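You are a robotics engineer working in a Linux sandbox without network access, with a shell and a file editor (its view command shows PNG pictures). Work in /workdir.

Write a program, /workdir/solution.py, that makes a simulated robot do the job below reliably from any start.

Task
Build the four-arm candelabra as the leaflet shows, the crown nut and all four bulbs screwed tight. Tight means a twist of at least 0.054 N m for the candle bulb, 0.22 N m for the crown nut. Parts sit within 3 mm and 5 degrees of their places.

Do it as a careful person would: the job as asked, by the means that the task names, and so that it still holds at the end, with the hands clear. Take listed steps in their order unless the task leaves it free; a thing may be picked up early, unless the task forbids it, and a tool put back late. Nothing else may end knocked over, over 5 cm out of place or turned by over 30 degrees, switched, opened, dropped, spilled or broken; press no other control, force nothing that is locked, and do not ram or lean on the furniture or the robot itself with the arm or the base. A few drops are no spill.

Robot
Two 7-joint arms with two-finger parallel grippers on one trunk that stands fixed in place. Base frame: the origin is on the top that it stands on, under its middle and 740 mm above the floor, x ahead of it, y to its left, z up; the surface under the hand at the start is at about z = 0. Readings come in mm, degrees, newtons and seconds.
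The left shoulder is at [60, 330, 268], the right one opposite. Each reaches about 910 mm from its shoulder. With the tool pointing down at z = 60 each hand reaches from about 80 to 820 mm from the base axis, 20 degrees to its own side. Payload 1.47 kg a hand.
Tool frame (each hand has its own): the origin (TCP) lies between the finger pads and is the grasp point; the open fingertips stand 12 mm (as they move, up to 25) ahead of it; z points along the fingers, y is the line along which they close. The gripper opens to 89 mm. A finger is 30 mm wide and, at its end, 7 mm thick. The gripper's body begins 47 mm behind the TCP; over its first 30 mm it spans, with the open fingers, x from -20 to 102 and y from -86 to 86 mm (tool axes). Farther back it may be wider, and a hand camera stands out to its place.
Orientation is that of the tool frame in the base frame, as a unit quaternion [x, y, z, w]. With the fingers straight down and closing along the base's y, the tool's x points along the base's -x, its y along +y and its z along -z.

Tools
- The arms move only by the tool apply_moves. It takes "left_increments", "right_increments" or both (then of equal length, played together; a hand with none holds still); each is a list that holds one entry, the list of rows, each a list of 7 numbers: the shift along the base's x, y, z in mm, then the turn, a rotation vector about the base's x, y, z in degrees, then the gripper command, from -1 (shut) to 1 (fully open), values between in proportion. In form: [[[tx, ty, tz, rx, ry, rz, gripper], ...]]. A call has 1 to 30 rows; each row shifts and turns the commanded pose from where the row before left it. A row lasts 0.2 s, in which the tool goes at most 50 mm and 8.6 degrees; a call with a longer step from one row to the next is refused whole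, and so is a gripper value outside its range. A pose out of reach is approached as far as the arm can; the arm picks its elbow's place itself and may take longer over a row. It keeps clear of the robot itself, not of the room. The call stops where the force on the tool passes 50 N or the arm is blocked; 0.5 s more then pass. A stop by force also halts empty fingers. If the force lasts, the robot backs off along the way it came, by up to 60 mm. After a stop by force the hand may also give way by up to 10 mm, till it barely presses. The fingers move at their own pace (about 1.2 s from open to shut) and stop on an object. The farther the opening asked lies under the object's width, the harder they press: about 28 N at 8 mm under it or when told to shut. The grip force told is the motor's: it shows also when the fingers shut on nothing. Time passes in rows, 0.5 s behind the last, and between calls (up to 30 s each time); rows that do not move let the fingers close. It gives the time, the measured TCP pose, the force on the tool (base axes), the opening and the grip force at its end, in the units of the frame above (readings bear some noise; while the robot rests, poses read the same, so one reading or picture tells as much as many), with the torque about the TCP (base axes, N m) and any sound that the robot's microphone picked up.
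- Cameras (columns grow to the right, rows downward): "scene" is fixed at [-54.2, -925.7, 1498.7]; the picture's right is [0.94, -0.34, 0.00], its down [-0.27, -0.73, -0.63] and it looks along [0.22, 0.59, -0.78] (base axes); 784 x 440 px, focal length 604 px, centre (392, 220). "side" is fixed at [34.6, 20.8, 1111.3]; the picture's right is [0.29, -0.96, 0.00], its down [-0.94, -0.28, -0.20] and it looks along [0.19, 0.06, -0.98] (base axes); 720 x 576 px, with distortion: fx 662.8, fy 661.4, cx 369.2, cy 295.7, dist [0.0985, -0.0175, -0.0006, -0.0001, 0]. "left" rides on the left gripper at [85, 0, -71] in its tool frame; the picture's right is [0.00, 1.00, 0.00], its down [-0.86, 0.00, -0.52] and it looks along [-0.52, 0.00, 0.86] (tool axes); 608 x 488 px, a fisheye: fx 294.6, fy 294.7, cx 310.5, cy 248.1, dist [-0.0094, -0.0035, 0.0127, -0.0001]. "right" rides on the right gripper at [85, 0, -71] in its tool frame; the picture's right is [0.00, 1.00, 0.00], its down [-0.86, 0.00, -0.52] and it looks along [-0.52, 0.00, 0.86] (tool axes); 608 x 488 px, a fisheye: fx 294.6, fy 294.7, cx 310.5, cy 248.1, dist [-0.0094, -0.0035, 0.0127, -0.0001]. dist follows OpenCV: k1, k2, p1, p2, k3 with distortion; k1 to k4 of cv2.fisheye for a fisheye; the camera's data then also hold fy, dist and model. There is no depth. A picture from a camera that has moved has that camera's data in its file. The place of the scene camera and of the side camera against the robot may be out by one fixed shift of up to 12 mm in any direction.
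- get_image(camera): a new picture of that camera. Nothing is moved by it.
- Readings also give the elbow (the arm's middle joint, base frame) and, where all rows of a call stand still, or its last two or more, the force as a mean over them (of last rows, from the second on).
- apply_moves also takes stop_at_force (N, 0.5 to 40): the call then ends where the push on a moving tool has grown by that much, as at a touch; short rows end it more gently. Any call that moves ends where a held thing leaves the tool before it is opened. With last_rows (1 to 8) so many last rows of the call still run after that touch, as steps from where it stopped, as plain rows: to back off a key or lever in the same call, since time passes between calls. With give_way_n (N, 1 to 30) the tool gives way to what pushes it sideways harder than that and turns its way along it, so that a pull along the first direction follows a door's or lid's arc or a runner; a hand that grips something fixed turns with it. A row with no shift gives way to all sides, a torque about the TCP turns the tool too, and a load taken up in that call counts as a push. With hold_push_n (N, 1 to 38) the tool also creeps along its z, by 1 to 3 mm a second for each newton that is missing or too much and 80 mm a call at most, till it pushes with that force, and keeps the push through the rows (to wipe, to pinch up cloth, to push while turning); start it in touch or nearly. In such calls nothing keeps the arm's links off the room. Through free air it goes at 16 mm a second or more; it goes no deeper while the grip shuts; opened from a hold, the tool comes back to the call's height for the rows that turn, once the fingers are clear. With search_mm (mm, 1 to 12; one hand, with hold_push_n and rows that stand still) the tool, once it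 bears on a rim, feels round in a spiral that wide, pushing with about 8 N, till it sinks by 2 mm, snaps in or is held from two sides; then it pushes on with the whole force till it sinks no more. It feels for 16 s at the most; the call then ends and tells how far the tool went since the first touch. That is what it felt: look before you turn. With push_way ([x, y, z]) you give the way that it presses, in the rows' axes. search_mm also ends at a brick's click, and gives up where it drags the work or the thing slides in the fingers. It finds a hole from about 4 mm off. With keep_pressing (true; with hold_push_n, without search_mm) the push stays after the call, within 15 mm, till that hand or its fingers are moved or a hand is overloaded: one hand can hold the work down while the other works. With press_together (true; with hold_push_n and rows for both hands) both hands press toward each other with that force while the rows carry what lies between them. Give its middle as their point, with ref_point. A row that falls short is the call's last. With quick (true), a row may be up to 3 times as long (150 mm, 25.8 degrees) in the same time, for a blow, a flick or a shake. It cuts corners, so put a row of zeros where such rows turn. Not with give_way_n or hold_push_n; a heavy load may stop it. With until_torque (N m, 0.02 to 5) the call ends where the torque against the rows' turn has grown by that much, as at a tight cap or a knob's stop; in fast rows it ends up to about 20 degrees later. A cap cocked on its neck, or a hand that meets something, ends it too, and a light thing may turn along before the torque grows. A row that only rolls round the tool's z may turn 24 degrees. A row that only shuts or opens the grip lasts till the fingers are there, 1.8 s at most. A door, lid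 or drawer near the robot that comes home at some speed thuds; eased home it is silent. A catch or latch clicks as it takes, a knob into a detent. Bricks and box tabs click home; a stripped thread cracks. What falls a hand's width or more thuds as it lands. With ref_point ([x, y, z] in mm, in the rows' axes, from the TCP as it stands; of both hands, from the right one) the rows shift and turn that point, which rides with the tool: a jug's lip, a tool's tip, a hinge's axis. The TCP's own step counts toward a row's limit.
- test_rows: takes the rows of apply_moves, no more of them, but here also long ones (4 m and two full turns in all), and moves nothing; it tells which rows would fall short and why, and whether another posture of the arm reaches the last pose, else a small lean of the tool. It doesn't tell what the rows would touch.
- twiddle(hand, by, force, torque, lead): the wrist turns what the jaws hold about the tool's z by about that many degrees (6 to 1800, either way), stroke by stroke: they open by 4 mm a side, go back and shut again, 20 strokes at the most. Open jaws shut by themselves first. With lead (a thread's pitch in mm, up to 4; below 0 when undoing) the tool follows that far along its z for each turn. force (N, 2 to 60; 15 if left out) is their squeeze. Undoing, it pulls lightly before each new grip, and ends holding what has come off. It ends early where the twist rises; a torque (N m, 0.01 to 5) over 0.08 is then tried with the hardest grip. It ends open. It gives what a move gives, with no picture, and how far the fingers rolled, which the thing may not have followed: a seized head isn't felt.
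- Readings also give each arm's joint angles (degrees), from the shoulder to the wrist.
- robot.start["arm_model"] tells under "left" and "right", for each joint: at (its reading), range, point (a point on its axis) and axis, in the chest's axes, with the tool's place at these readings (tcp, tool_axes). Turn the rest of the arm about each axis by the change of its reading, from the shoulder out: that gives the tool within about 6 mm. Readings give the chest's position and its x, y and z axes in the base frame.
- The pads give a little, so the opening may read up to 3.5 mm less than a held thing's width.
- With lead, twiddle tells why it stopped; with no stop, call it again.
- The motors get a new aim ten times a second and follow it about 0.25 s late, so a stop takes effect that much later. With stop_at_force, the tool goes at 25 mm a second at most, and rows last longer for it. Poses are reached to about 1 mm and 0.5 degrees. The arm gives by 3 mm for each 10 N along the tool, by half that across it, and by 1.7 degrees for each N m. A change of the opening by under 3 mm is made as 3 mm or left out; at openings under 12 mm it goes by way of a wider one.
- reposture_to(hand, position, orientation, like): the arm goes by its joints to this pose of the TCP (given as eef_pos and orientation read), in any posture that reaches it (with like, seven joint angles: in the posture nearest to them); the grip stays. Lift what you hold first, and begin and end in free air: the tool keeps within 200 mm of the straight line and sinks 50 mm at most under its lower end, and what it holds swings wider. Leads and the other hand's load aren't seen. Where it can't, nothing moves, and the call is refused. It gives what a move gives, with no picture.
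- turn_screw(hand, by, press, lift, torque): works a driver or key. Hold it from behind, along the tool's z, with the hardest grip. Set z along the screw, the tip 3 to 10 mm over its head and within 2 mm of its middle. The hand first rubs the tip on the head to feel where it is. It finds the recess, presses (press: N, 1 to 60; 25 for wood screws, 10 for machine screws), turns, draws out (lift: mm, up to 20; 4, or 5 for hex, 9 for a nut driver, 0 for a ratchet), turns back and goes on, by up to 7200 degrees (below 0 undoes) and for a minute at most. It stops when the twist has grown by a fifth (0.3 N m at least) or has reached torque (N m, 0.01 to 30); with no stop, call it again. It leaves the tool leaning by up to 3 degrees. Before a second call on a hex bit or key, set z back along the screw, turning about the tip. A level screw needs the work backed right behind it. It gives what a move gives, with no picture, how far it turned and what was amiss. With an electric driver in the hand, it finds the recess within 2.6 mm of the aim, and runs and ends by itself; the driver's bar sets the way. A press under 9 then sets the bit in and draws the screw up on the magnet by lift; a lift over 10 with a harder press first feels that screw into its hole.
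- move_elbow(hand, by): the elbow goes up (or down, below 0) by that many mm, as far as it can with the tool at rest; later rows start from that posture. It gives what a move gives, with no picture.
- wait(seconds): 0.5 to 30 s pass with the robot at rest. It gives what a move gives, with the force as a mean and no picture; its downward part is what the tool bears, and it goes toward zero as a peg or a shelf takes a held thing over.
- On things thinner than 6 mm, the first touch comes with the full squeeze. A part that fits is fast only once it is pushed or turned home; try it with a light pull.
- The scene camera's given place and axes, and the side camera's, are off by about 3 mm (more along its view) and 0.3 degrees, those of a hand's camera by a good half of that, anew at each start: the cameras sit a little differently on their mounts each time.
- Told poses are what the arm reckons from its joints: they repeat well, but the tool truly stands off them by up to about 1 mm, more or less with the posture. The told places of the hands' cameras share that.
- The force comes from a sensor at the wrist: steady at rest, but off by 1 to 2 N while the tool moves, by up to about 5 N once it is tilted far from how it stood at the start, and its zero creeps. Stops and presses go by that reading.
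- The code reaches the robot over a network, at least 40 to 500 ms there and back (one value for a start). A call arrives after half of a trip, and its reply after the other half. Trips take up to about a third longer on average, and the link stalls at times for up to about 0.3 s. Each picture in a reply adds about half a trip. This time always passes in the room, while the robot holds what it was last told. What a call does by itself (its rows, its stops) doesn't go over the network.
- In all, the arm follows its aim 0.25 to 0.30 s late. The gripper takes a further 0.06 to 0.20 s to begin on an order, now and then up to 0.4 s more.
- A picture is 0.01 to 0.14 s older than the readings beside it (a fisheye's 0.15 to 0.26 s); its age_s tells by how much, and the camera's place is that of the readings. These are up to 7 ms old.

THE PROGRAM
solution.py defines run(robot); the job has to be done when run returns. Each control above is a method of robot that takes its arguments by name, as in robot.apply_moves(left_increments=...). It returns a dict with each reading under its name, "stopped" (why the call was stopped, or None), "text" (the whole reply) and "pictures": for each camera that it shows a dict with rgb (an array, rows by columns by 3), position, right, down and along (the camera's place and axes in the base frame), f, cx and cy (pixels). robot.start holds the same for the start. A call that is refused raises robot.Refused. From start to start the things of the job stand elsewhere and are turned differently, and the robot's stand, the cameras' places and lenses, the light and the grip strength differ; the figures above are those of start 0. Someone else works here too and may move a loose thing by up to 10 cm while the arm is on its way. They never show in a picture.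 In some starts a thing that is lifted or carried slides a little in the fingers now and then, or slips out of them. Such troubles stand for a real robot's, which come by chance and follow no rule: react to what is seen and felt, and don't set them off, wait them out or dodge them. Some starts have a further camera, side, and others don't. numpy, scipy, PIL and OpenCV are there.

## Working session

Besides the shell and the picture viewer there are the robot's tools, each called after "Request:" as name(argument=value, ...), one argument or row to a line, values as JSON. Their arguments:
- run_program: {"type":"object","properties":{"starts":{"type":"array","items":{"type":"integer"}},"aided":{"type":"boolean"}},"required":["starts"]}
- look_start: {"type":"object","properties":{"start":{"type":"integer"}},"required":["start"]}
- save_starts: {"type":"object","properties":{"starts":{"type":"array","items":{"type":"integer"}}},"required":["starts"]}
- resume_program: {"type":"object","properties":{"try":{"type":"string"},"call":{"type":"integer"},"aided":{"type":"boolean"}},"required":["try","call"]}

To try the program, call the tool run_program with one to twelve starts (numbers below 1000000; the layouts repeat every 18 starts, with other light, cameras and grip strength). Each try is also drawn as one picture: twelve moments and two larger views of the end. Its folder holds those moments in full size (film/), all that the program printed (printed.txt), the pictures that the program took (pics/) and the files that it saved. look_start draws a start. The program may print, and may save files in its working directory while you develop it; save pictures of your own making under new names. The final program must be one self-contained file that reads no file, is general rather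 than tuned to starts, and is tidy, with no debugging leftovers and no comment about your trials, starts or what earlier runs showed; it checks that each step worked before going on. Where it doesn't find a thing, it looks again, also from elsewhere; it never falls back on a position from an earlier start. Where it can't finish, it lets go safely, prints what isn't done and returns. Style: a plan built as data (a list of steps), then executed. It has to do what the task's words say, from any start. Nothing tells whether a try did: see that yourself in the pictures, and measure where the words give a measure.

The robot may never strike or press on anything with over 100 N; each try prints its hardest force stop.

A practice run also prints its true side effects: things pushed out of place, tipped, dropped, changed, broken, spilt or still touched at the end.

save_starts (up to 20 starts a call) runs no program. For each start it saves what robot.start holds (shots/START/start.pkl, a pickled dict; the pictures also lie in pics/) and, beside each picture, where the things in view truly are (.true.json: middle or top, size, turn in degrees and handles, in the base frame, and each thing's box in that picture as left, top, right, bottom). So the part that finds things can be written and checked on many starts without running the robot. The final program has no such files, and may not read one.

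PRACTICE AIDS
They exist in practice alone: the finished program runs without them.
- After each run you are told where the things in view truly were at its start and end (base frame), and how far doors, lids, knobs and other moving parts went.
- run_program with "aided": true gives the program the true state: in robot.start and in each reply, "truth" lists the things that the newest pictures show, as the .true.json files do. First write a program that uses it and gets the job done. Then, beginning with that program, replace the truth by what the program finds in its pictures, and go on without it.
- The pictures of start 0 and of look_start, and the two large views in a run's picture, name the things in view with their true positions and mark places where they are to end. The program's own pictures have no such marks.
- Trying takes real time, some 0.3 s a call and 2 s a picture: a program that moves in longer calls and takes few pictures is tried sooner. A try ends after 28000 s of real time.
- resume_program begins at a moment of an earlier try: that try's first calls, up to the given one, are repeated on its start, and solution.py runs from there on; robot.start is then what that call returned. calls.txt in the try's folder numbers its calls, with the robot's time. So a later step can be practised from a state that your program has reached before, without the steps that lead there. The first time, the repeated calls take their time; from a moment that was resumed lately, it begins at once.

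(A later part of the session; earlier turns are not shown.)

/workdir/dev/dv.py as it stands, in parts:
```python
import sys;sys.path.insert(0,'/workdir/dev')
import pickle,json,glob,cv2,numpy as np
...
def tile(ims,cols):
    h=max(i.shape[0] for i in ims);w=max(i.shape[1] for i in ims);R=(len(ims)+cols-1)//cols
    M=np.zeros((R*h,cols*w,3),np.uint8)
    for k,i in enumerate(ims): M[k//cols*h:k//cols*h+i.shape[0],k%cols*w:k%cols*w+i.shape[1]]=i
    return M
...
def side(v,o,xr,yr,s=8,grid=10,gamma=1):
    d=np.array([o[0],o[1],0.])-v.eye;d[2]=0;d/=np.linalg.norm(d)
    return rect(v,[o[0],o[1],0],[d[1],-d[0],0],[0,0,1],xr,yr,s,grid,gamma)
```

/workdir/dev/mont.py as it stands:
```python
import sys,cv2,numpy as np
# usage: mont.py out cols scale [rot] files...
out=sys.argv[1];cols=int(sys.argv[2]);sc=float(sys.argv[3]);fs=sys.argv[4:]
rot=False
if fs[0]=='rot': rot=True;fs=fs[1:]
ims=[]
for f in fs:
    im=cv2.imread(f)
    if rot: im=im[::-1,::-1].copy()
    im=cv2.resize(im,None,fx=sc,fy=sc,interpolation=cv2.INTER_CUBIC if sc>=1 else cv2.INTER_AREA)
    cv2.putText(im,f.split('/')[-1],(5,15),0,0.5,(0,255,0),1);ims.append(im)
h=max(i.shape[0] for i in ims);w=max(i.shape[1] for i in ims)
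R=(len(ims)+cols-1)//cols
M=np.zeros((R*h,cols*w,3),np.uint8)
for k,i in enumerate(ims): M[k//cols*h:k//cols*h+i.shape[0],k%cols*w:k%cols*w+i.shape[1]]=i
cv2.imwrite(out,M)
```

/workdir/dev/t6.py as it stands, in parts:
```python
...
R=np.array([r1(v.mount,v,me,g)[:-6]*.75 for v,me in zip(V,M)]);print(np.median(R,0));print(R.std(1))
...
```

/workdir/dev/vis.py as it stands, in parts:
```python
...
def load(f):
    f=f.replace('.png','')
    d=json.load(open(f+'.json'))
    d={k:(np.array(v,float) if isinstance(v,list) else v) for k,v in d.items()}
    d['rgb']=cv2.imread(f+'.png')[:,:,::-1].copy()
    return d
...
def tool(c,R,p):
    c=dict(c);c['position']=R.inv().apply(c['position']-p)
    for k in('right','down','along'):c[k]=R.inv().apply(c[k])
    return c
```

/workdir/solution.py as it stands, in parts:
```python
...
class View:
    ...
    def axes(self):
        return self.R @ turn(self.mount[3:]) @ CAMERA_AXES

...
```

View /workdir/v/m.png

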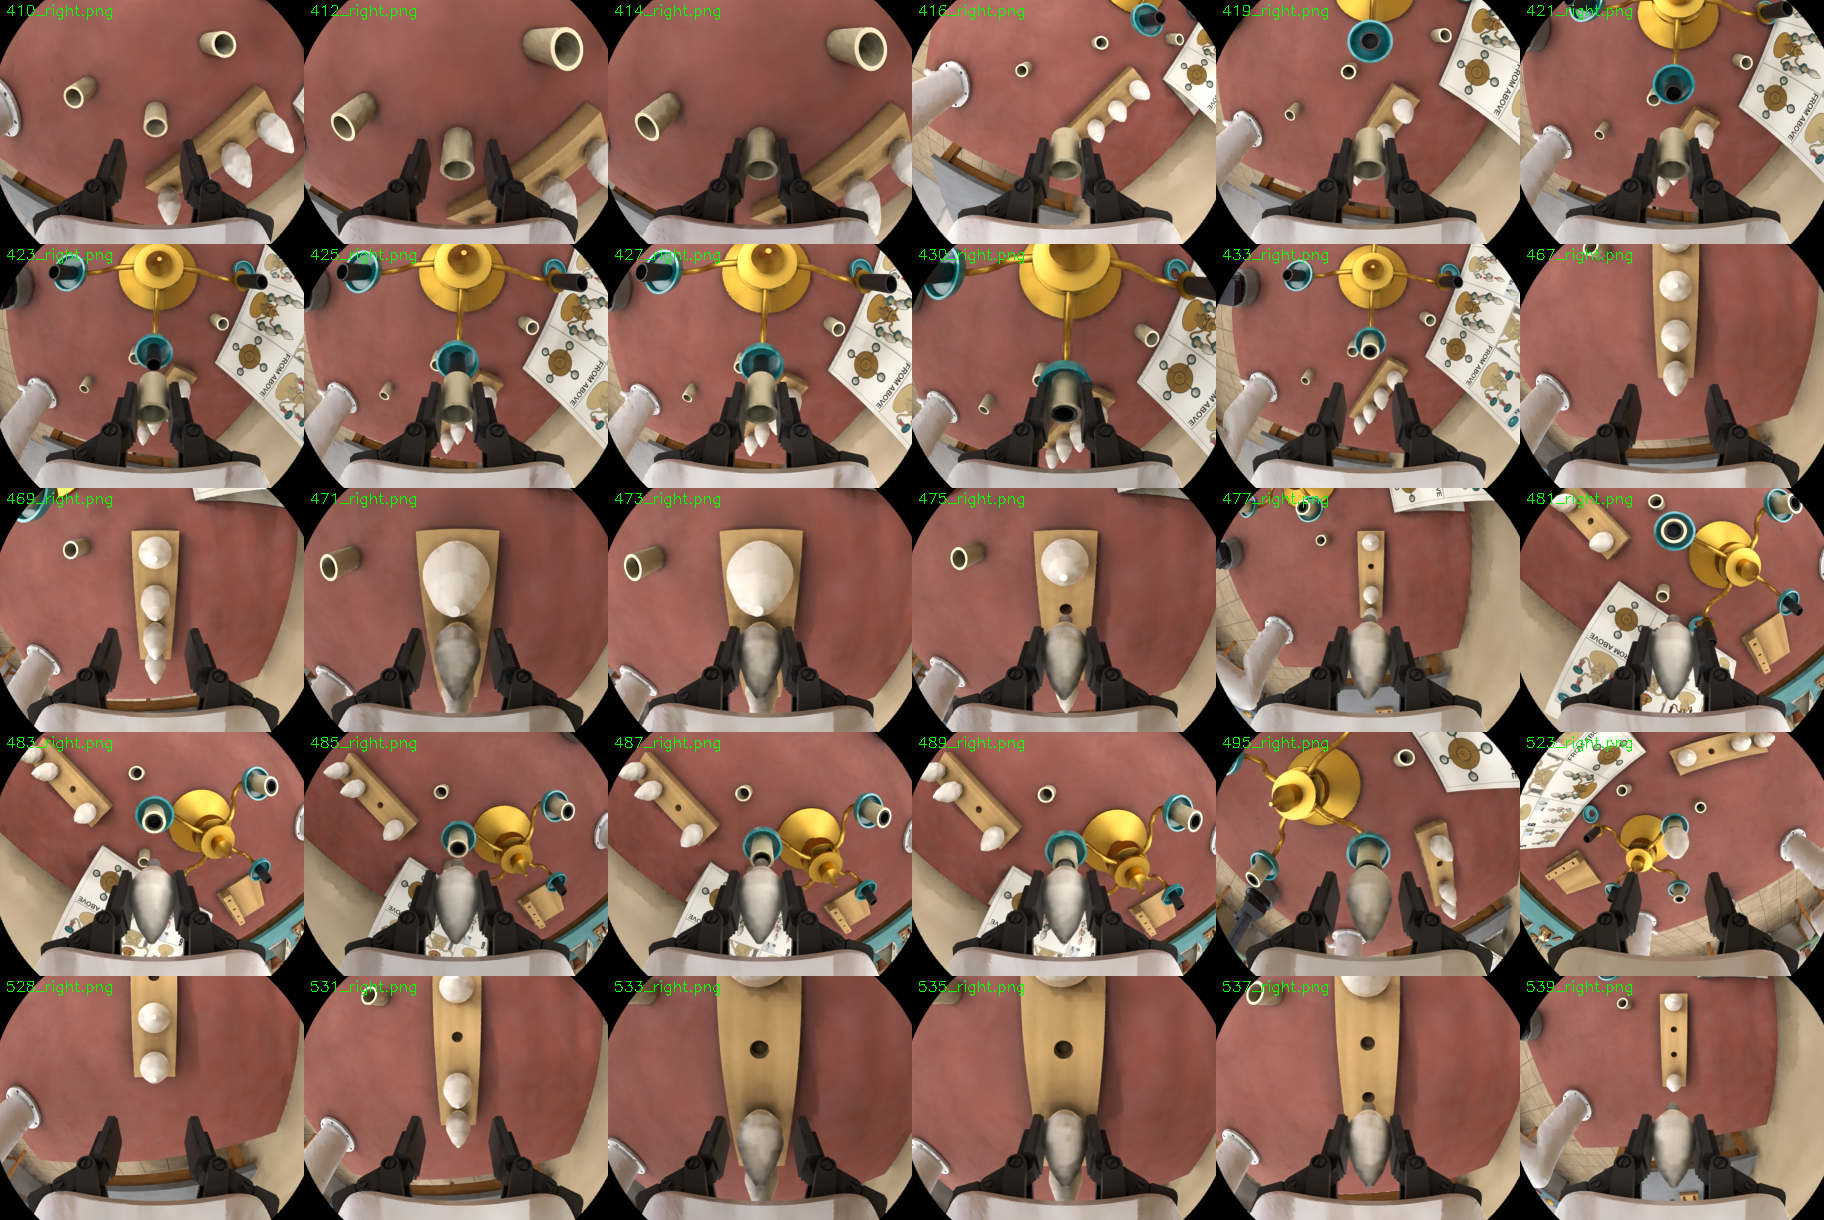

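```bash
cd /workdir; cat dev/t7.py | head -50; grep -n "go(\|look" runs/005_start0/solution.py | tail -22 | cut -c1-170; python3 - <<'E'
import pickle
for s in range(18):
    d=pickle.load(open(f'shots/{s}/start.pkl','rb')); print(s,d['left_eef_pos'],d['right_eef_pos'],d['left_joint angles'][6],d['right_joint angles'][6],d['left_orientation'],d['arm_model']['left']['point'][0],d['chest position'])
E
```

```text
from dv import *
from core import *
P=pickle.load(open('runs/005_start0/pics.pkl','rb'))
for h in('left','right'):
  for src in('cam','eef'):
    V=[]
    for hh,rd,c in P:
        if hh==h and rd[h+'_width']>80:
            v=View(c,np.zeros(6))
            if src=='eef': v.p=np.array(rd[h+'_eef_pos']);v.R=Rotation.from_quat(rd[h+'_orientation']).as_matrix()
            V.append(v)
    V=V[:5]+V[-1:] if len(sys.argv)>1 else V
    x=np.r_[np.zeros(6),327,80,84,-72,21,5,34];x0=x.copy();sp=np.r_[2,2,2,.3,.3,.3,5,5,5,5,1,1,1]
    def out(x,v):
        v.mount=x[:6]
        return np.vstack([placed(finger_outline(),v.R,v.p),placed(hub_outline(x[10:]),spin(x[9]),x[6:9])])
    for reach in(10,10,6,3,2,2):
        M=[measure(v,out(x,v),reach) for v in V]
        def res(x): return np.concatenate([np.sum((v.pixels(out(x,v)[:,:3])-at)*n,1)*(st>8) for v,(at,n,st) in zip(V,M)])
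        x=solve(res,x,(x0,sp),3,.4 if reach<4 else reach/4)
    R=res(x).reshape(len(V),-1)
    print(h,src,x,'mad finger',np.median(abs(R[:,:78])).round(2),'socket',np.median(abs(R[:,78:142])).round(2),'rim',np.median(abs(R[:,142:])).round(2))
    E=[]
    for v in V:
        y=x[6:10].copy()
        o=lambda y:placed(hub_outline(x[10:]),spin(y[3]),y[:3])
        for reach in(3,2):
            at,n,st=measure(v,o(y),reach)
            y=solve(lambda y:np.sum((v.pixels(o(y)[:,:3])-at)*n,1)*(st>8),y,(x[6:10],np.array([5,5,.01,5])))
        E.append(y-x[6:10])
    print(np.array(E).T[[0,1,3]])
29:    def go(s, h, p=None, R=None, g=None, step=40, astep=8, rest=0, **k):
44:        s.go(h, np.array(target) - R.apply(LOOK) * dist - R.apply(CAM), R, rest=2)
50:    b.go('right', [330, -300, 330]); b.show('right')
64:            b.go(h,[300,80,250],pose(yaw))
69:        b.go(h,[300,80,280],pose(0))
72:        b.go(h,[330,350 if h=='left' else -300,300],pose(0))
73:    b.go('right',[330,-300,60]); 
76:        b.go('right',[330,-300,0],stop_at_force=3); b.show('right','touch g %s'%g); say(b.last['text'])
77:        b.go('right',[330,-300,40])
0 [400.8, 231.7, 318.6] [384.1, -80.5, 333.6] -135.1 -141.1 [-0.001, 1.0, 0.0, 0.001] [60.0, 330.0, 0.0] [0.0, -0.0, 267.9]
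1 [378.2, 100.2, 325.6] [383.4, -258.7, 335.8] -141.1 -139.1 [0.0, 1.0, 0.001, 0.0] [60.0, 330.0, 0.0] [0.0, -0.0, 268.0]
2 [370.8, 126.2, 300.0] [358.5, -157.4, 314.7] -138.4 -138.2 [-0.001, 1.0, -0.002, 0.0] [60.0, 330.0, 0.0] [-0.0, -0.1, 268.0]
3 [379.4, 96.5, 294.3] [438.0, -237.8, 346.4] -140.9 -134.5 [0.001, 1.0, 0.0, 0.001] [60.0, 330.0, 0.0] [0.0, 0.1, 268.2]
4 [437.0, 151.0, 287.7] [413.7, -208.0, 265.5] -152.1 -138.1 [-0.001, 1.0, 0.0, 0.0] [60.0, 330.0, 0.0] [0.1, 0.1, 268.0]
5 [373.1, 119.1, 321.2] [419.4, -194.4, 261.4] -138.3 -138.6 [0.0, 1.0, 0.0, 0.0] [60.0, 330.0, 0.0] [-0.1, 0.1, 268.2]
6 [399.6, 234.0, 287.3] [381.1, -89.0, 292.5] -135.1 -141.6 [0.0, 1.0, -0.001, 0.0] [60.0, 330.0, 0.0] [-0.1, 0.1, 267.8]
7 [432.2, 165.7, 275.5] [390.3, -248.9, 332.2] -153.0 -139.4 [-0.001, 1.0, 0.0, 0.0] [60.0, 330.0, 0.0] [0.1, 0.1, 268.1]
8 [330.3, 209.7, 363.6] [449.4, -110.8, 287.0] -137.5 -150.6 [0.001, 1.0, 0.001, -0.001] [60.0, 330.0, 0.0] [0.0, 0.0, 268.2]
9 [372.7, 120.3, 362.8] [358.6, -156.5, 342.5] -138.8 -139.5 [0.0, 1.0, -0.001, 0.001] [60.0, 330.0, 0.0] [-0.1, 0.0, 268.0]
10 [296.0, 653.2, 263.9] [388.1, -53.1, 297.0] 130.6 -140.5 [0.0, 1.0, -0.001, 0.0] [60.0, 330.0, 0.0] [0.1, -0.1, 268.0]
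11 [375.2, 271.5, 297.4] [378.2, -99.7, 337.9] -134.0 -141.5 [0.0, 1.0, 0.0, 0.0] [60.0, 330.0, 0.0] [-0.0, 0.1, 267.9]
12 [447.5, 118.2, 276.8] [383.3, -259.5, 321.9] -151.4 -139.2 [-0.001, 1.0, 0.0, 0.0] [60.0, 330.0, 0.0] [-0.0, -0.0, 268.0]
13 [364.2, 145.2, 334.7] [352.9, -169.9, 354.7] -138.4 -137.9 [-0.001, 1.0, 0.0, 0.0] [60.0, 330.0, 0.0] [0.0, -0.0, 267.8]
14 [440.2, 501.4, 339.7] [462.6, 2.7, 360.6] 144.4 -139.0 [0.0, 1.0, 0.0, 0.0] [60.0, 330.0, 0.0] [-0.1, -0.1, 268.0]
15 [374.5, 271.8, 346.0] [384.7, -74.2, 350.7] -134.2 -141.3 [0.0, 1.0, 0.0, 0.0] [60.0, 330.0, 0.0] [-0.1, -0.1, 268.1]
16 [361.5, 151.6, 340.9] [371.1, -125.6, 302.1] -138.4 -139.9 [0.0, 1.0, 0.0, 0.0] [60.0, 330.0, 0.0] [0.1, -0.2, 268.1]
17 [365.1, 140.2, 322.1] [363.5, -145.7, 309.4] -138.3 -140.2 [0.0, 1.0, 0.0, -0.001] [60.0, 330.0, 0.0] [-0.0, -0.0, 268.1]
```

```bash
mkdir -p /workdir/src; cd /workdir/src; cat > a_geometry.py <<'E'
"""Builds the four-arm candelabra: arms, crown nut, drip cups, sleeves and bulbs.

Lengths are mm and angles degrees. A pose of a hand is (x, y, z, yaw, lean x, lean y):
the tool points down, is leant by the lean vector and then turned about the vertical by yaw.
"""
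import itertools
from collections import namedtuple

import cv2
import numpy as np
from scipy import ndimage
from scipy.spatial.transform import Rotation


# ---------------------------------------------------------------- geometry

UP = np.array([0.0, 0.0, 1.0])
DOWN = np.diag([-1.0, 1.0, -1.0])


def turn(vector):
    return Rotation.from_rotvec(vector, degrees=True).as_matrix()


def turn_of(matrix):
    return Rotation.from_matrix(matrix).as_rotvec(degrees=True)


def spin(angle):
    return turn([0, 0, angle])


def way(angle):
    angle = np.radians(angle)
    return np.stack([np.cos(angle), np.sin(angle), 0 * angle], -1)


def bearing(v):
    return np.degrees(np.arctan2(v[1], v[0]))


def length(v):
    return np.linalg.norm(v, axis=-1)


def unit(v):
    return v / (length(v)[..., None] + 1e-12)


def wrap(angle, period=360):
    return (angle + period / 2) % period - period / 2


def tilt(axis):
    return np.degrees(np.arccos(np.clip(axis[2], -1, 1)))


def swing(axis):
    """The shortest turn that takes the vertical to the axis."""
    return tilt(axis) * way(bearing(axis) + 90)


def grid(*axes):
    return np.stack(np.meshgrid(*axes, indexing="ij"), -1)


def pose_of(point, yaw, lean=(0, 0)):
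    return np.array([*point, yaw, lean[0], lean[1]], float)


def axes_of(pose):
    return spin(pose[3]) @ turn([pose[4], pose[5], 0]) @ DOWN


def shifted(pose, shift):
    return pose + np.r_[shift, 0, 0, 0]


class Frame:
    """A rigid placement: axes R and origin p."""

    def __init__(self, R, p):
        self.R, self.p = np.array(R, float), np.array(p, float)

    def __call__(self, points):
        return points @ self.R.T + self.p

    def __matmul__(self, other):
        return Frame(self.R @ other.R, self(other.p))

    def inverse(self):
        return Frame(self.R.T, -self.p @ self.R)

    def moved(self, change):
        """Shifted and turned by six numbers in its own axes."""
        return self @ Frame(turn(change[3:]), change[:3])

    @property
    def axis(self):
        return self.R[:, 2]

    @property
    def yaw(self):
        return bearing(self.R[:, 0])


def standing(point, yaw=0):
    return Frame(spin(yaw), point)


def frame_of(pose):
    return Frame(axes_of(pose), pose[:3])
E
cat > b_view.py <<'E'


# ---------------------------------------------------------------- pictures

CAMERA = Frame([[0, -0.8559, -0.5171], [1, 0, 0], [0, -0.5171, 0.8559]], [85, 0, -70.4])


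class View:
    """A picture from a hand's fisheye camera; mount is that hand's camera correction."""

    def __init__(self, picture, mount, opening):
        told = np.array([picture["right"], picture["down"], picture["along"]]).T
        self.tool = Frame(Rotation.from_matrix(told).as_matrix(), picture["position"]) @ CAMERA.inverse()
        self.rgb = np.array(picture["rgb"], np.uint8)
        self.focal = np.array([picture["f"], picture.get("fy", picture["f"])])
        self.centre = np.array([picture["cx"], picture["cy"]])
        self.dist = np.array(picture["dist"])
        self.mount, self.opening = mount, opening

    @property
    def camera(self):
        return self.tool @ Frame(turn(self.mount[3:]) @ CAMERA.R, CAMERA.p + self.mount[:3])

    def stretch(self, angle):
        return np.polyval(np.r_[self.dist[::-1], 1], angle ** 2)

    def pixels(self, points):
        q = self.camera.inverse()(points)
        r = np.hypot(q[..., 0], q[..., 1]) + 1e-9
        angle = np.minimum(np.arctan2(r, q[..., 2]), 1.4)
        return q[..., :2] * (angle * self.stretch(angle) / r)[..., None] * self.focal + self.centre

    def rays(self, pixels):
        q = (np.asarray(pixels, float) - self.centre) / self.focal
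        r = angle = length(q) + 1e-9
        for _ in range(8):
            angle = r / self.stretch(angle)
        return np.concatenate([q * (np.sin(angle) / r)[..., None], np.cos(angle)[..., None]], -1) @ self.camera.R.T

    def on_level(self, pixels, z):
        eye, d = self.camera.p, self.rays(pixels)
        return eye + d * ((z - eye[2]) / np.minimum(d[..., 2], -1e-3))[..., None]
E
cat > c_hand.py <<'E'


# ---------------------------------------------------------------- hands

OPEN = 89.0
STILL = np.zeros(6)


class Failed(Exception):
    """A try at a step did not work."""


class Hand:
    """One arm with its gripper and camera. aim is the pose last commanded."""

    def __init__(self, robot, side):
        self.robot, self.side = robot, side
        self.sign = 1 if side == "left" else -1
        self.shoulder = np.array([60.0, 330.0 * self.sign, 268.0])
        self.mount, self.offsets = np.zeros(6), []
        self.call("wait", seconds=0.5)
        self.take_over()

    def call(self, control, **arguments):
        self.reply = getattr(self.robot, control)(**arguments)
        trace(self, control, arguments)  #DEV

    def read(self, name):
        return np.array(self.reply[f"{self.side}_{name}"], float)

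    def heading(self, point):
        return bearing(point[:3] - self.shoulder)

    def around(self, radius, heading, z):
        """A point by its distance from the arm's column and its angle toward the arm's own side."""
        return self.shoulder * [1, 1, 0] + radius * way(self.sign * heading) + z * UP

    def measured(self):
        point, level = self.read("eef_pos"), Rotation.from_quat(self.read("orientation")).as_matrix() @ DOWN
        lean = swing(level[:, 2])
        yaw = bearing((turn(-lean) @ level)[:, 0])
        wound = self.heading(point) + self.sign * (self.read("joint angles")[6] + 170)
        return pose_of(point, wound + wrap(yaw - wound), spin(-yaw) @ lean)

    def take_over(self):
        self.aim, self.opening = self.measured(), min(OPEN, float(self.read("width")))

    def rows(self, start, goals, step, degrees):
        """Rows through the goals, rounded as the robot rounds them, and the frame they end at."""
        rows, at = [], frame_of(start)
        for a, b in zip([start, *goals], goals):
            turned = abs(b[3] - a[3]) + length(b[4:] - a[4:])
            count = int(np.ceil(max(length(b[:3] - a[:3]) / step, turned / degrees, 1)))
            for pose in np.linspace(a, b, count + 1)[1:]:
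                row = np.round(np.r_[pose[:3] - at.p, turn_of(axes_of(pose) @ at.R.T)], 1)
                at = Frame(turn(row[3:]) @ at.R, at.p + row[:3])
                rows.append(row)
        return rows

    def increments(self, rows):
        return {f"{self.side}_increments": [[[*map(float, row), 2 * self.opening / OPEN - 1] for row in rows]]}

    def reaches(self, goals):
        rows = self.rows(self.aim, goals, 400, 60)
        try:
            return "fall short" not in self.robot.test_rows(**self.increments(rows))["text"]
        except self.robot.Refused:
            return False

    def move(self, *goals, step=40, degrees=8, rest=0, **options):
        """Moves through the goals and tells whether it arrived."""
        rows = self.rows(self.aim, goals, step, degrees) + [STILL] * rest
        for first in range(0, len(rows), 30):
            self.call("apply_moves", **self.increments(rows[first:first + 30]), **options)
            if self.reply["stopped"]:
                break
        goal, now = goals[-1], self.measured()
        arrived = not self.reply["stopped"] and length(now[:3] - goal[:3]) < 2.5 and length(now[3:] - goal[3:]) < 2.5
        self.aim = goal.copy() if arrived and "hold_push_n" not in options else now
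        return arrived

    def grip(self, opening):
        self.opening = min(opening, OPEN)
        self.call("apply_moves", **self.increments([STILL]))

    def look(self):
        picture = self.robot.get_image(camera=self.side)["pictures"][self.side]
        view = View(picture, self.mount, float(self.read("width")))
        self.offsets.append(view.tool.p - self.read("eef_pos"))
        view.tool.p -= np.median(self.offsets, axis=0)
        keep(self, view, picture)  #DEV
        return view
E
cat > dev_hooks.py <<'E'
import pickle, time
LOG = open('log.txt', 'w')
np.set_printoptions(suppress=True, precision=1, linewidth=200)
CALLS = [0]; SHOTS = []
def say(*a):
    print(*[round(float(x), 2) if isinstance(x, (float, np.floating)) else x for x in a], file=LOG, flush=True)
def trace(hand, control, arguments):
    r = hand.reply
    extra = {k: v for k, v in r.items() if not k.startswith(('left_', 'right_', 'chest', 'stops so')) and k not in ('text', 'time', 'pictures', 'truth') and v is not None and 'joints allow' not in k and not k.startswith('stopped in')}
    opts = {k: v for k, v in arguments.items() if 'increments' not in k and k != 'hand'}
    say('   .', r['time'], hand.side[0], control[:5], hand.measured(), 'F', hand.read('wrist_force'), 'Mz', float(hand.read('moment')[2]), 'w', float(hand.read('width')), 'j7', float(hand.read('joint angles')[6]), opts or '', str(extra)[:170] if extra else '')
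def keep(hand, view, picture):
    view.tag = len(SHOTS)
    SHOTS.append(dict(side=hand.side, picture={k: v for k, v in picture.items() if k != 'rgb'}, R=view.tool.R, p=view.tool.p.copy(), opening=view.opening, mount=hand.mount.copy(), time=hand.reply['time']))
    pickle.dump(SHOTS, open('shots.pkl', 'wb'))
    say('   # pic', view.tag)
E
cat > ../dev/exp14.py <<'E'
def run(robot):
    hands=[Hand(robot,'left'),Hand(robot,'right')]
    S=np.array([t['centre'] for t in robot.start['truth'] if 'stand' in t['name']][0])*[1,1,0]
    def at(h,r,a,z=380,off=90,lean=(0,20)):
        p=h.around(r,a,z); return pose_of(p,h.heading(p)+h.sign*off,lean)
    for h in hands: h.move(shifted(h.aim,[0,0,380-h.aim[2]]))
    hands[1].move(at(hands[1],330,35))
    for h in hands:
        for r,a in((300,65),(300,25),(520,10),(520,-30),(300,-15),(300,-55)):
            h.move(at(h,r,a),rest=2); h.look()
        h.move(pose_of(S+[0,0,260],h.aim[3]))
        for off,back,z in((40,80,150),(130,20,170),(220,80,190),(310,50,150),(175,60,230)):
            yaw=h.heading(S)+h.sign*off
            h.move(pose_of(S+z*UP+back*way(yaw),yaw),rest=2); h.look()
        h.move(shifted(h.aim,[0,0,150]),at(h,330,0),at(h,330,35))
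E
cd ..; cat src/a_geometry.py src/b_view.py src/c_hand.py src/dev_hooks.py dev/exp14.py > solution.py
```

```text
(no output)
```

Request:
run_program(
  starts=[1,14,17],
  aided=true,
)

```text
start 1: the program ran to its end; ended at 104 s after 53 calls; force stops 0; side effects: none; picture: runs/014_start1/film.png
truly, at the start (base frame, mm): candelabra stand middle [334.0, -14.0, 55.0], turned -31.0 degrees; candelabra arm middle [417.0, 390.0, 54.0], turned 163.0 degrees; enamel drip cup middle [150.0, 274.0, 7.0], turned -103.0 degrees; candle sleeve middle [281.0, -159.0, 19.0], turned -70.0 degrees; candelabra arm middle [399.0, 333.0, 54.0], turned 163.0 degrees; enamel drip cup middle [248.0, 369.0, 7.0], turned -80.0 degrees; candle sleeve middle [200.0, -222.0, 19.0], turned -103.0 degrees; candelabra arm middle [382.0, 275.0, 54.0], turned 163.0 degrees; enamel drip cup middle [164.0, 140.0, 7.0], turned -113.0 degrees; candle sleeve middle [242.0, -283.0, 19.0], turned -82.0 degrees; candelabra arm middle [365.0, 218.0, 54.0], turned 163.0 degrees; enamel drip cup middle [239.0, 184.0, 7.0], turned -84.0 degrees; candle sleeve middle [344.0, -341.0, 19.0], turned -72.0 degrees; candle bulb middle [441.0, -206.0, 51.0], turned 80.0 degrees; candle bulb middle [431.0, -265.0, 51.0], turned 80.0 degrees; candle bulb middle [420.0, -325.0, 51.0], turned 80.0 degrees
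truly, at the end (base frame, mm): candelabra stand middle [334.0, -14.0, 55.0], turned -31.0 degrees; candelabra arm middle [417.0, 390.0, 54.0], turned 163.0 degrees; enamel drip cup middle [150.0, 274.0, 7.0], turned -103.0 degrees; candle sleeve middle [281.0, -159.0, 19.0], turned -70.0 degrees; candelabra arm middle [399.0, 333.0, 54.0], turned 163.0 degrees; enamel drip cup middle [248.0, 369.0, 7.0], turned -80.0 degrees; candle sleeve middle [200.0, -222.0, 19.0], turned -103.0 degrees; candelabra arm middle [382.0, 275.0, 54.0], turned 163.0 degrees; enamel drip cup middle [164.0, 140.0, 7.0], turned -113.0 degrees; candle sleeve middle [242.0, -283.0, 19.0], turned -82.0 degrees; candelabra arm middle [365.0, 218.0, 54.0], turned 163.0 degrees; enamel drip cup middle [239.0, 184.0, 7.0], turned -84.0 degrees; candle sleeve middle [344.0, -341.0, 19.0], turned -72.0 degrees; candle bulb middle [441.0, -206.0, 51.0], turned 80.0 degrees; candle bulb middle [431.0, -265.0, 51.0], turned 80.0 degrees; candle bulb middle [420.0, -325.0, 51.0], turned 80.0 degrees

start 14: the program ran to its end; ended at 88 s after 54 calls; force stops 0; side effects: none; picture: runs/014_start14/film.png
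truly, at the start (base frame, mm): candelabra stand middle [379.0, 181.0, 55.0], turned -115.0 degrees; candelabra arm middle [712.0, 446.0, 54.0], turned 132.0 degrees; enamel drip cup middle [502.0, 594.0, 7.0], turned -170.0 degrees; candle sleeve middle [242.0, 96.0, 19.0], turned -169.0 degrees; candelabra arm middle [667.0, 406.0, 54.0], turned 132.0 degrees; enamel drip cup middle [440.0, 478.0, 7.0], turned -139.0 degrees; candle sleeve middle [187.0, 11.0, 19.0], turned -135.0 degrees; candelabra arm middle [623.0, 366.0, 54.0], turned 132.0 degrees; enamel drip cup middle [376.0, 439.0, 7.0], turned -150.0 degrees; candle sleeve middle [103.0, 53.0, 19.0], turned -127.0 degrees; candelabra arm middle [578.0, 326.0, 54.0], turned 132.0 degrees; enamel drip cup middle [428.0, 336.0, 7.0], turned -153.0 degrees; candle sleeve middle [78.0, -83.0, 19.0], turned -125.0 degrees; candle bulb middle [311.0, 8.0, 51.0], turned 61.0 degrees; candle bulb middle [282.0, -44.0, 51.0], turned 61.0 degrees; candle bulb middle [253.0, -97.0, 51.0], turned 61.0 degrees
truly, at the end (base frame, mm): candelabra stand middle [379.0, 181.0, 55.0], turned -115.0 degrees; candelabra arm middle [712.0, 446.0, 54.0], turned 132.0 degrees; enamel drip cup middle [502.0, 594.0, 7.0], turned -170.0 degrees; candle sleeve middle [242.0, 96.0, 19.0], turned -169.0 degrees; candelabra arm middle [667.0, 406.0, 54.0], turned 132.0 degrees; enamel drip cup middle [440.0, 478.0, 7.0], turned -139.0 degrees; candle sleeve middle [187.0, 11.0, 19.0], turned -135.0 degrees; candelabra arm middle [623.0, 366.0, 54.0], turned 132.0 degrees; enamel drip cup middle [376.0, 439.0, 7.0], turned -150.0 degrees; candle sleeve middle [103.0, 53.0, 19.0], turned -127.0 degrees; candelabra arm middle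 [578.0, 326.0, 54.0], turned 132.0 degrees; enamel drip cup middle [428.0, 336.0, 7.0], turned -153.0 degrees; candle sleeve middle [78.0, -83.0, 19.0], turned -125.0 degrees; candle bulb middle [311.0, 8.0, 51.0], turned 61.0 degrees; candle bulb middle [282.0, -44.0, 51.0], turned 61.0 degrees; candle bulb middle [253.0, -97.0, 51.0], turned 61.0 degrees

start 17: the program ran to its end; ended at 101 s after 53 calls; force stops 0; side effects: none; picture: runs/014_start17/film.png
truly, at the start (base frame, mm): candelabra stand middle [315.0, 22.0, 55.0], turned -76.0 degrees; candelabra arm middle [412.0, 369.0, 54.0], turned -175.0 degrees; enamel drip cup middle [162.0, 409.0, 7.0], turned -53.0 degrees; candle sleeve middle [319.0, -100.0, 19.0], turned -60.0 degrees; candelabra arm middle [416.0, 309.0, 54.0], turned -175.0 degrees; enamel drip cup middle [146.0, 209.0, 7.0], turned -62.0 degrees; candle sleeve middle [273.0, -299.0, 19.0], turned -92.0 degrees; candelabra arm middle [421.0, 250.0, 54.0], turned -175.0 degrees; enamel drip cup middle [257.0, 256.0, 7.0], turned -85.0 degrees; candle sleeve middle [220.0, -325.0, 19.0], turned -87.0 degrees; candelabra arm middle [426.0, 190.0, 54.0], turned -175.0 degrees; enamel drip cup middle [247.0, 170.0, 7.0], turned -108.0 degrees; candle sleeve middle [327.0, -300.0, 19.0], turned -84.0 degrees; candle bulb middle [442.0, -156.0, 51.0], turned 77.0 degrees; candle bulb middle [428.0, -215.0, 51.0], turned 77.0 degrees; candle bulb middle [415.0, -273.0, 51.0], turned 77.0 degrees
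truly, at the end (base frame, mm): candelabra stand middle [315.0, 22.0, 55.0], turned -76.0 degrees; candelabra arm middle [412.0, 369.0, 54.0], turned -175.0 degrees; enamel drip cup middle [162.0, 409.0, 7.0], turned -53.0 degrees; candle sleeve middle [319.0, -100.0, 19.0], turned -60.0 degrees; candelabra arm middle [416.0, 309.0, 54.0], turned -175.0 degrees; enamel drip cup middle [146.0, 209.0, 7.0], turned -62.0 degrees; candle sleeve middle [273.0, -299.0, 19.0], turned -92.0 degrees; candelabra arm middle [421.0, 250.0, 54.0], turned -175.0 degrees; enamel drip cup middle [257.0, 256.0, 7.0], turned -85.0 degrees; candle sleeve middle [220.0, -325.0, 19.0], turned -87.0 degrees; candelabra arm middle [426.0, 190.0, 54.0], turned -175.0 degrees; enamel drip cup middle [247.0, 170.0, 7.0], turned -108.0 degrees; candle sleeve middle [327.0, -300.0, 19.0], turned -84.0 degrees; candle bulb middle [442.0, -156.0, 51.0], turned 77.0 degrees; candle bulb middle [428.0, -215.0, 51.0], turned 77.0 degrees; candle bulb middle [415.0, -273.0, 51.0], turned 77.0 degrees
```

```bash
cd /workdir; grep -c . runs/014_start1/log.txt; grep -i "stop\|short" runs/014_start*/log.txt | head -5; python3 dev/mont.py v/m.png 6 0.5 $(ls runs/014_start1/pics/*.png | sed -n '1,6p;12,17p') $(ls runs/014_start14/pics/*.png | sed -n '1,6p;12,17p')
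```

```text
53
runs/014_start14/log.txt:   . 6.6 r apply [ 406.2 -185.   371.9  -45.8   -0.8    7.9] F [-0.1 -0.1  0. ] Mz 0.01 w 88.8 j7 -116.4  {'stopped': 'stopped in row 9 (right hand): the arm was blocked; the commanded pose is now the measured one', 'the right forearm leant on something, up to 39 N': '', 'har
runs/014_start14/log.txt:   . 53.9 r apply [ 405.2 -185.8  371.4  -46.4   -1.     7.9] F [0.6 0.  0. ] Mz 0.01 w 88.8 j7 -116.0  {'stopped': 'stopped in row 2 (right hand): the arm was blocked; the commanded pose is now the measured one', 'the right forearm leant on something, up to 16 N': '', 'har
runs/014_start14/log.txt:   . 55.2 r apply [ 395.1 -197.8  366.7  -50.4   -1.4    9. ] F [ 0.2 -0.3  0.2] Mz 0.0 w 88.8 j7 -113.8  {'stopped': 'stopped in row 3 (right hand): the arm was blocked (forearm on something outside); the commanded pose is now the measured one', 'the right forearm leant on s
runs/014_start14/log.txt:   . 56.4 r apply [ 395.5 -196.7  366.6  -50.8   -1.6    9.2] F [0.3 0.  0. ] Mz 0.02 w 88.8 j7 -113.4  {'stopped': 'stopped in row 2 (right hand): the arm was blocked; the commanded pose is now the measured one', 'the right forearm leant on something, up to 49 N': '', 'har
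runs/014_start14/log.txt:   . 60.3 r apply [ 448.4 -138.9  377.7  -65.8    0.1   20. ] F [ 0.4 -0.4  0.1] Mz 0.03 w 88.8 j7 -100.1  {'stopped': 'stopped in row 5 (right hand): the arm was blocked; the commanded pose is now the measured one', 'the right forearm leant on something, up to 63 N': '', 'har
```

View /workdir/v/m.png

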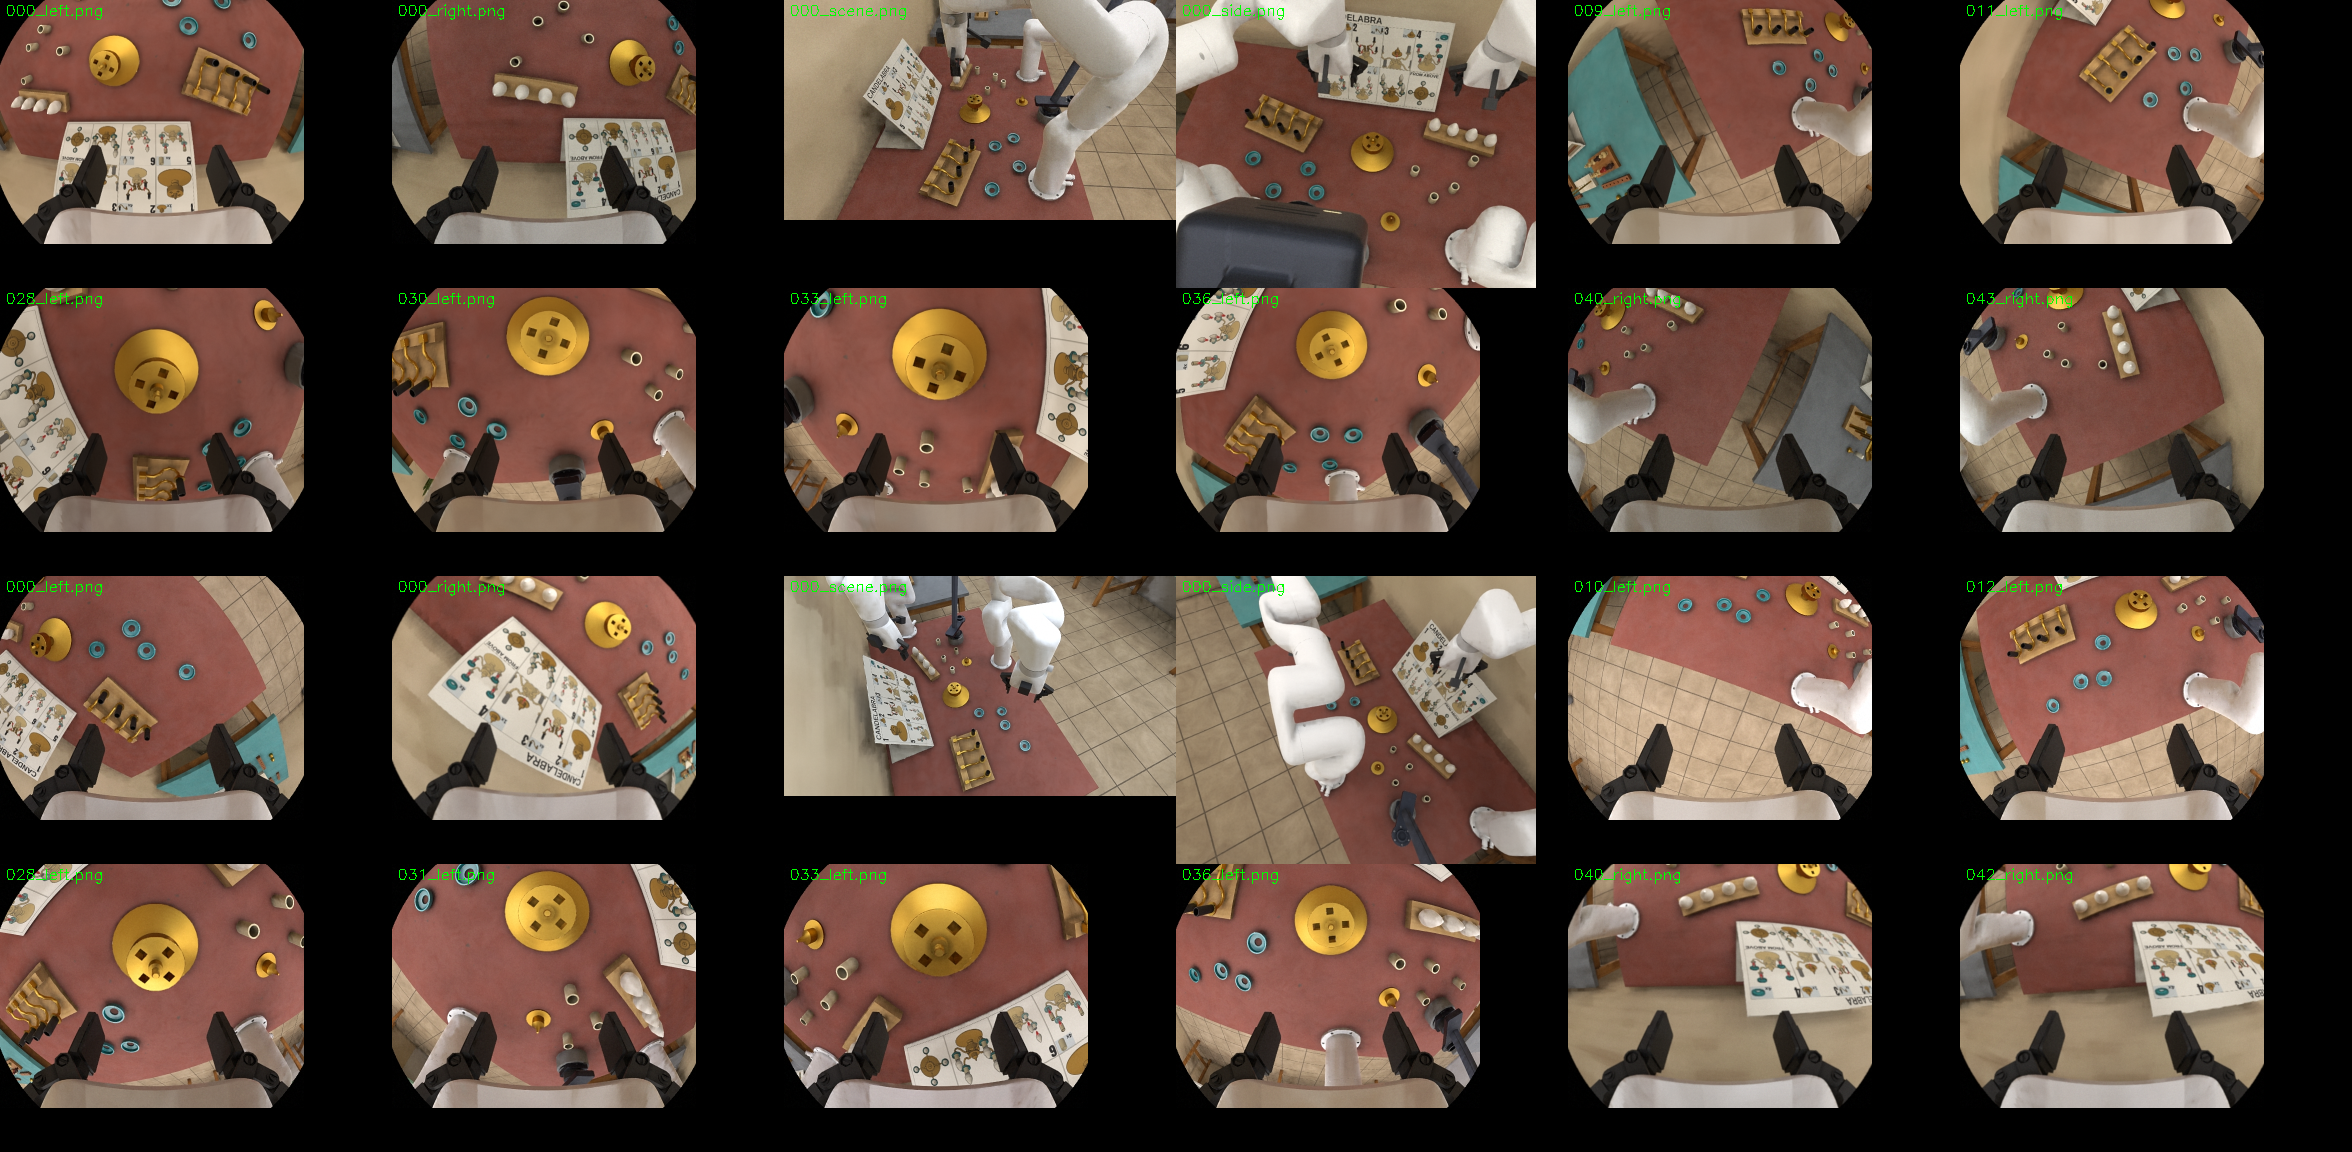

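```bash
cd /workdir; cat > dev/t10.py <<'E'
import sys,pickle,cv2,numpy as np
sys.path.insert(0,'/workdir/dev'); from dv import tile
def proj(c,X):
    q=(X-c['position'])@np.array([c['right'],c['down'],c['along']]).T
    r=np.hypot(q[...,0],q[...,1])+1e-9; a=np.minimum(np.arctan2(r,q[...,2]),1.4)
    d=list(c.get('dist') or [0]*5)
    if c.get('model')=='fisheye': rd=a*np.polyval(d[::-1]+[1],a*a)
    else:
        t=np.tan(np.minimum(a,.9)); rd=t*np.polyval([d[4],d[1],d[0],1],t*t)
    return q[...,:2]*(rd/r)[...,None]*[c['f'],c.get('fy',c['f'])]+[c['cx'],c['cy']]
ims=[]
X=np.stack(np.meshgrid(np.arange(1200,-500,-6),np.arange(1200,-1000,-6),[0],indexing='ij'),-1)[:,:,0].astype(float)
for s in range(18):
    d=pickle.load(open(f'/workdir/shots/{s}/start.pkl','rb')); M=np.zeros(X.shape,np.uint8)
    print(s,[(k,c.get('model'),'dist' in c) for k,c in d['pictures'].items() if k in('scene','side')],end=' ')
    for k,c in d['pictures'].items():
        uv=proj(c,X).astype(np.float32); im=cv2.remap(c['rgb'],uv,None,cv2.INTER_LINEAR).astype(float)+1
        r,g,b=im.transpose(2,0,1); m=(r>1.35*g)&(np.log(g/b)<.5*np.log(r/g))&(r>40)
        M[...,0 if k=='scene' else 1 if k in('left','right') else 2]|=m.astype(np.uint8)*255
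    m=cv2.morphologyEx(M.max(2),cv2.MORPH_OPEN,np.ones((5,5),np.uint8)); n,l,st,_=cv2.connectedComponentsWithStats(m)
    P=X[l==1+np.argmax(st[1:,4])][:,:2]
    A=np.arange(-75,75,.5); D=P@np.array([np.cos(np.radians(A)),np.sin(np.radians(A))]); k=np.argmin(np.ptp(D,axis=0)); print(A[k],D[:,k].min().round(),D[:,k].max().round(),np.ptp(D[:,k]).round())
    cv2.putText(M,str(s),(5,20),0,.6,(255,255,255));ims.append(M)
cv2.imwrite('/workdir/v/m.png',cv2.resize(tile(ims,6),None,fx=.75,fy=.75,interpolation=cv2.INTER_AREA))
E
python3 dev/t10.py; grep "stopped" runs/014_start14/log.txt | head -2 | cut -c1-400
```

```text
0 [('scene', None, False), ('side', 'radial', True)]    . 6.6 r apply [ 406.2 -185.   371.9  -45.8   -0.8    7.9] F [-0.1 -0.1  0. ] Mz 0.01 w 88.8 j7 -116.4  {'stopped': 'stopped in row 9 (right hand): the arm was blocked; the commanded pose is now the measured one', 'the right forearm leant on something, up to 39 N': '', 'har
   . 53.9 r apply [ 405.2 -185.8  371.4  -46.4   -1.     7.9] F [0.6 0.  0. ] Mz 0.01 w 88.8 j7 -116.0  {'stopped': 'stopped in row 2 (right hand): the arm was blocked; the commanded pose is now the measured one', 'the right forearm leant on something, up to 16 N': '', 'harTraceback (most recent call last):
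  File "/workdir/dev/t10.py", line 17, in <module>
    uv=proj(c,X).astype(np.float32); im=cv2.remap(c['rgb'],uv,None,cv2.INTER_LINEAR).astype(float)+1
       ~~~~^^^^^
  File "/workdir/dev/t10.py", line 6, in proj
    d=list(c.get('dist') or [0]*5)
           ^^^^^^^^^^^^^^^^^^^^^^
ValueError: The truth value of an array with more than one element is ambiguous. Use a.any() or a.all()
```

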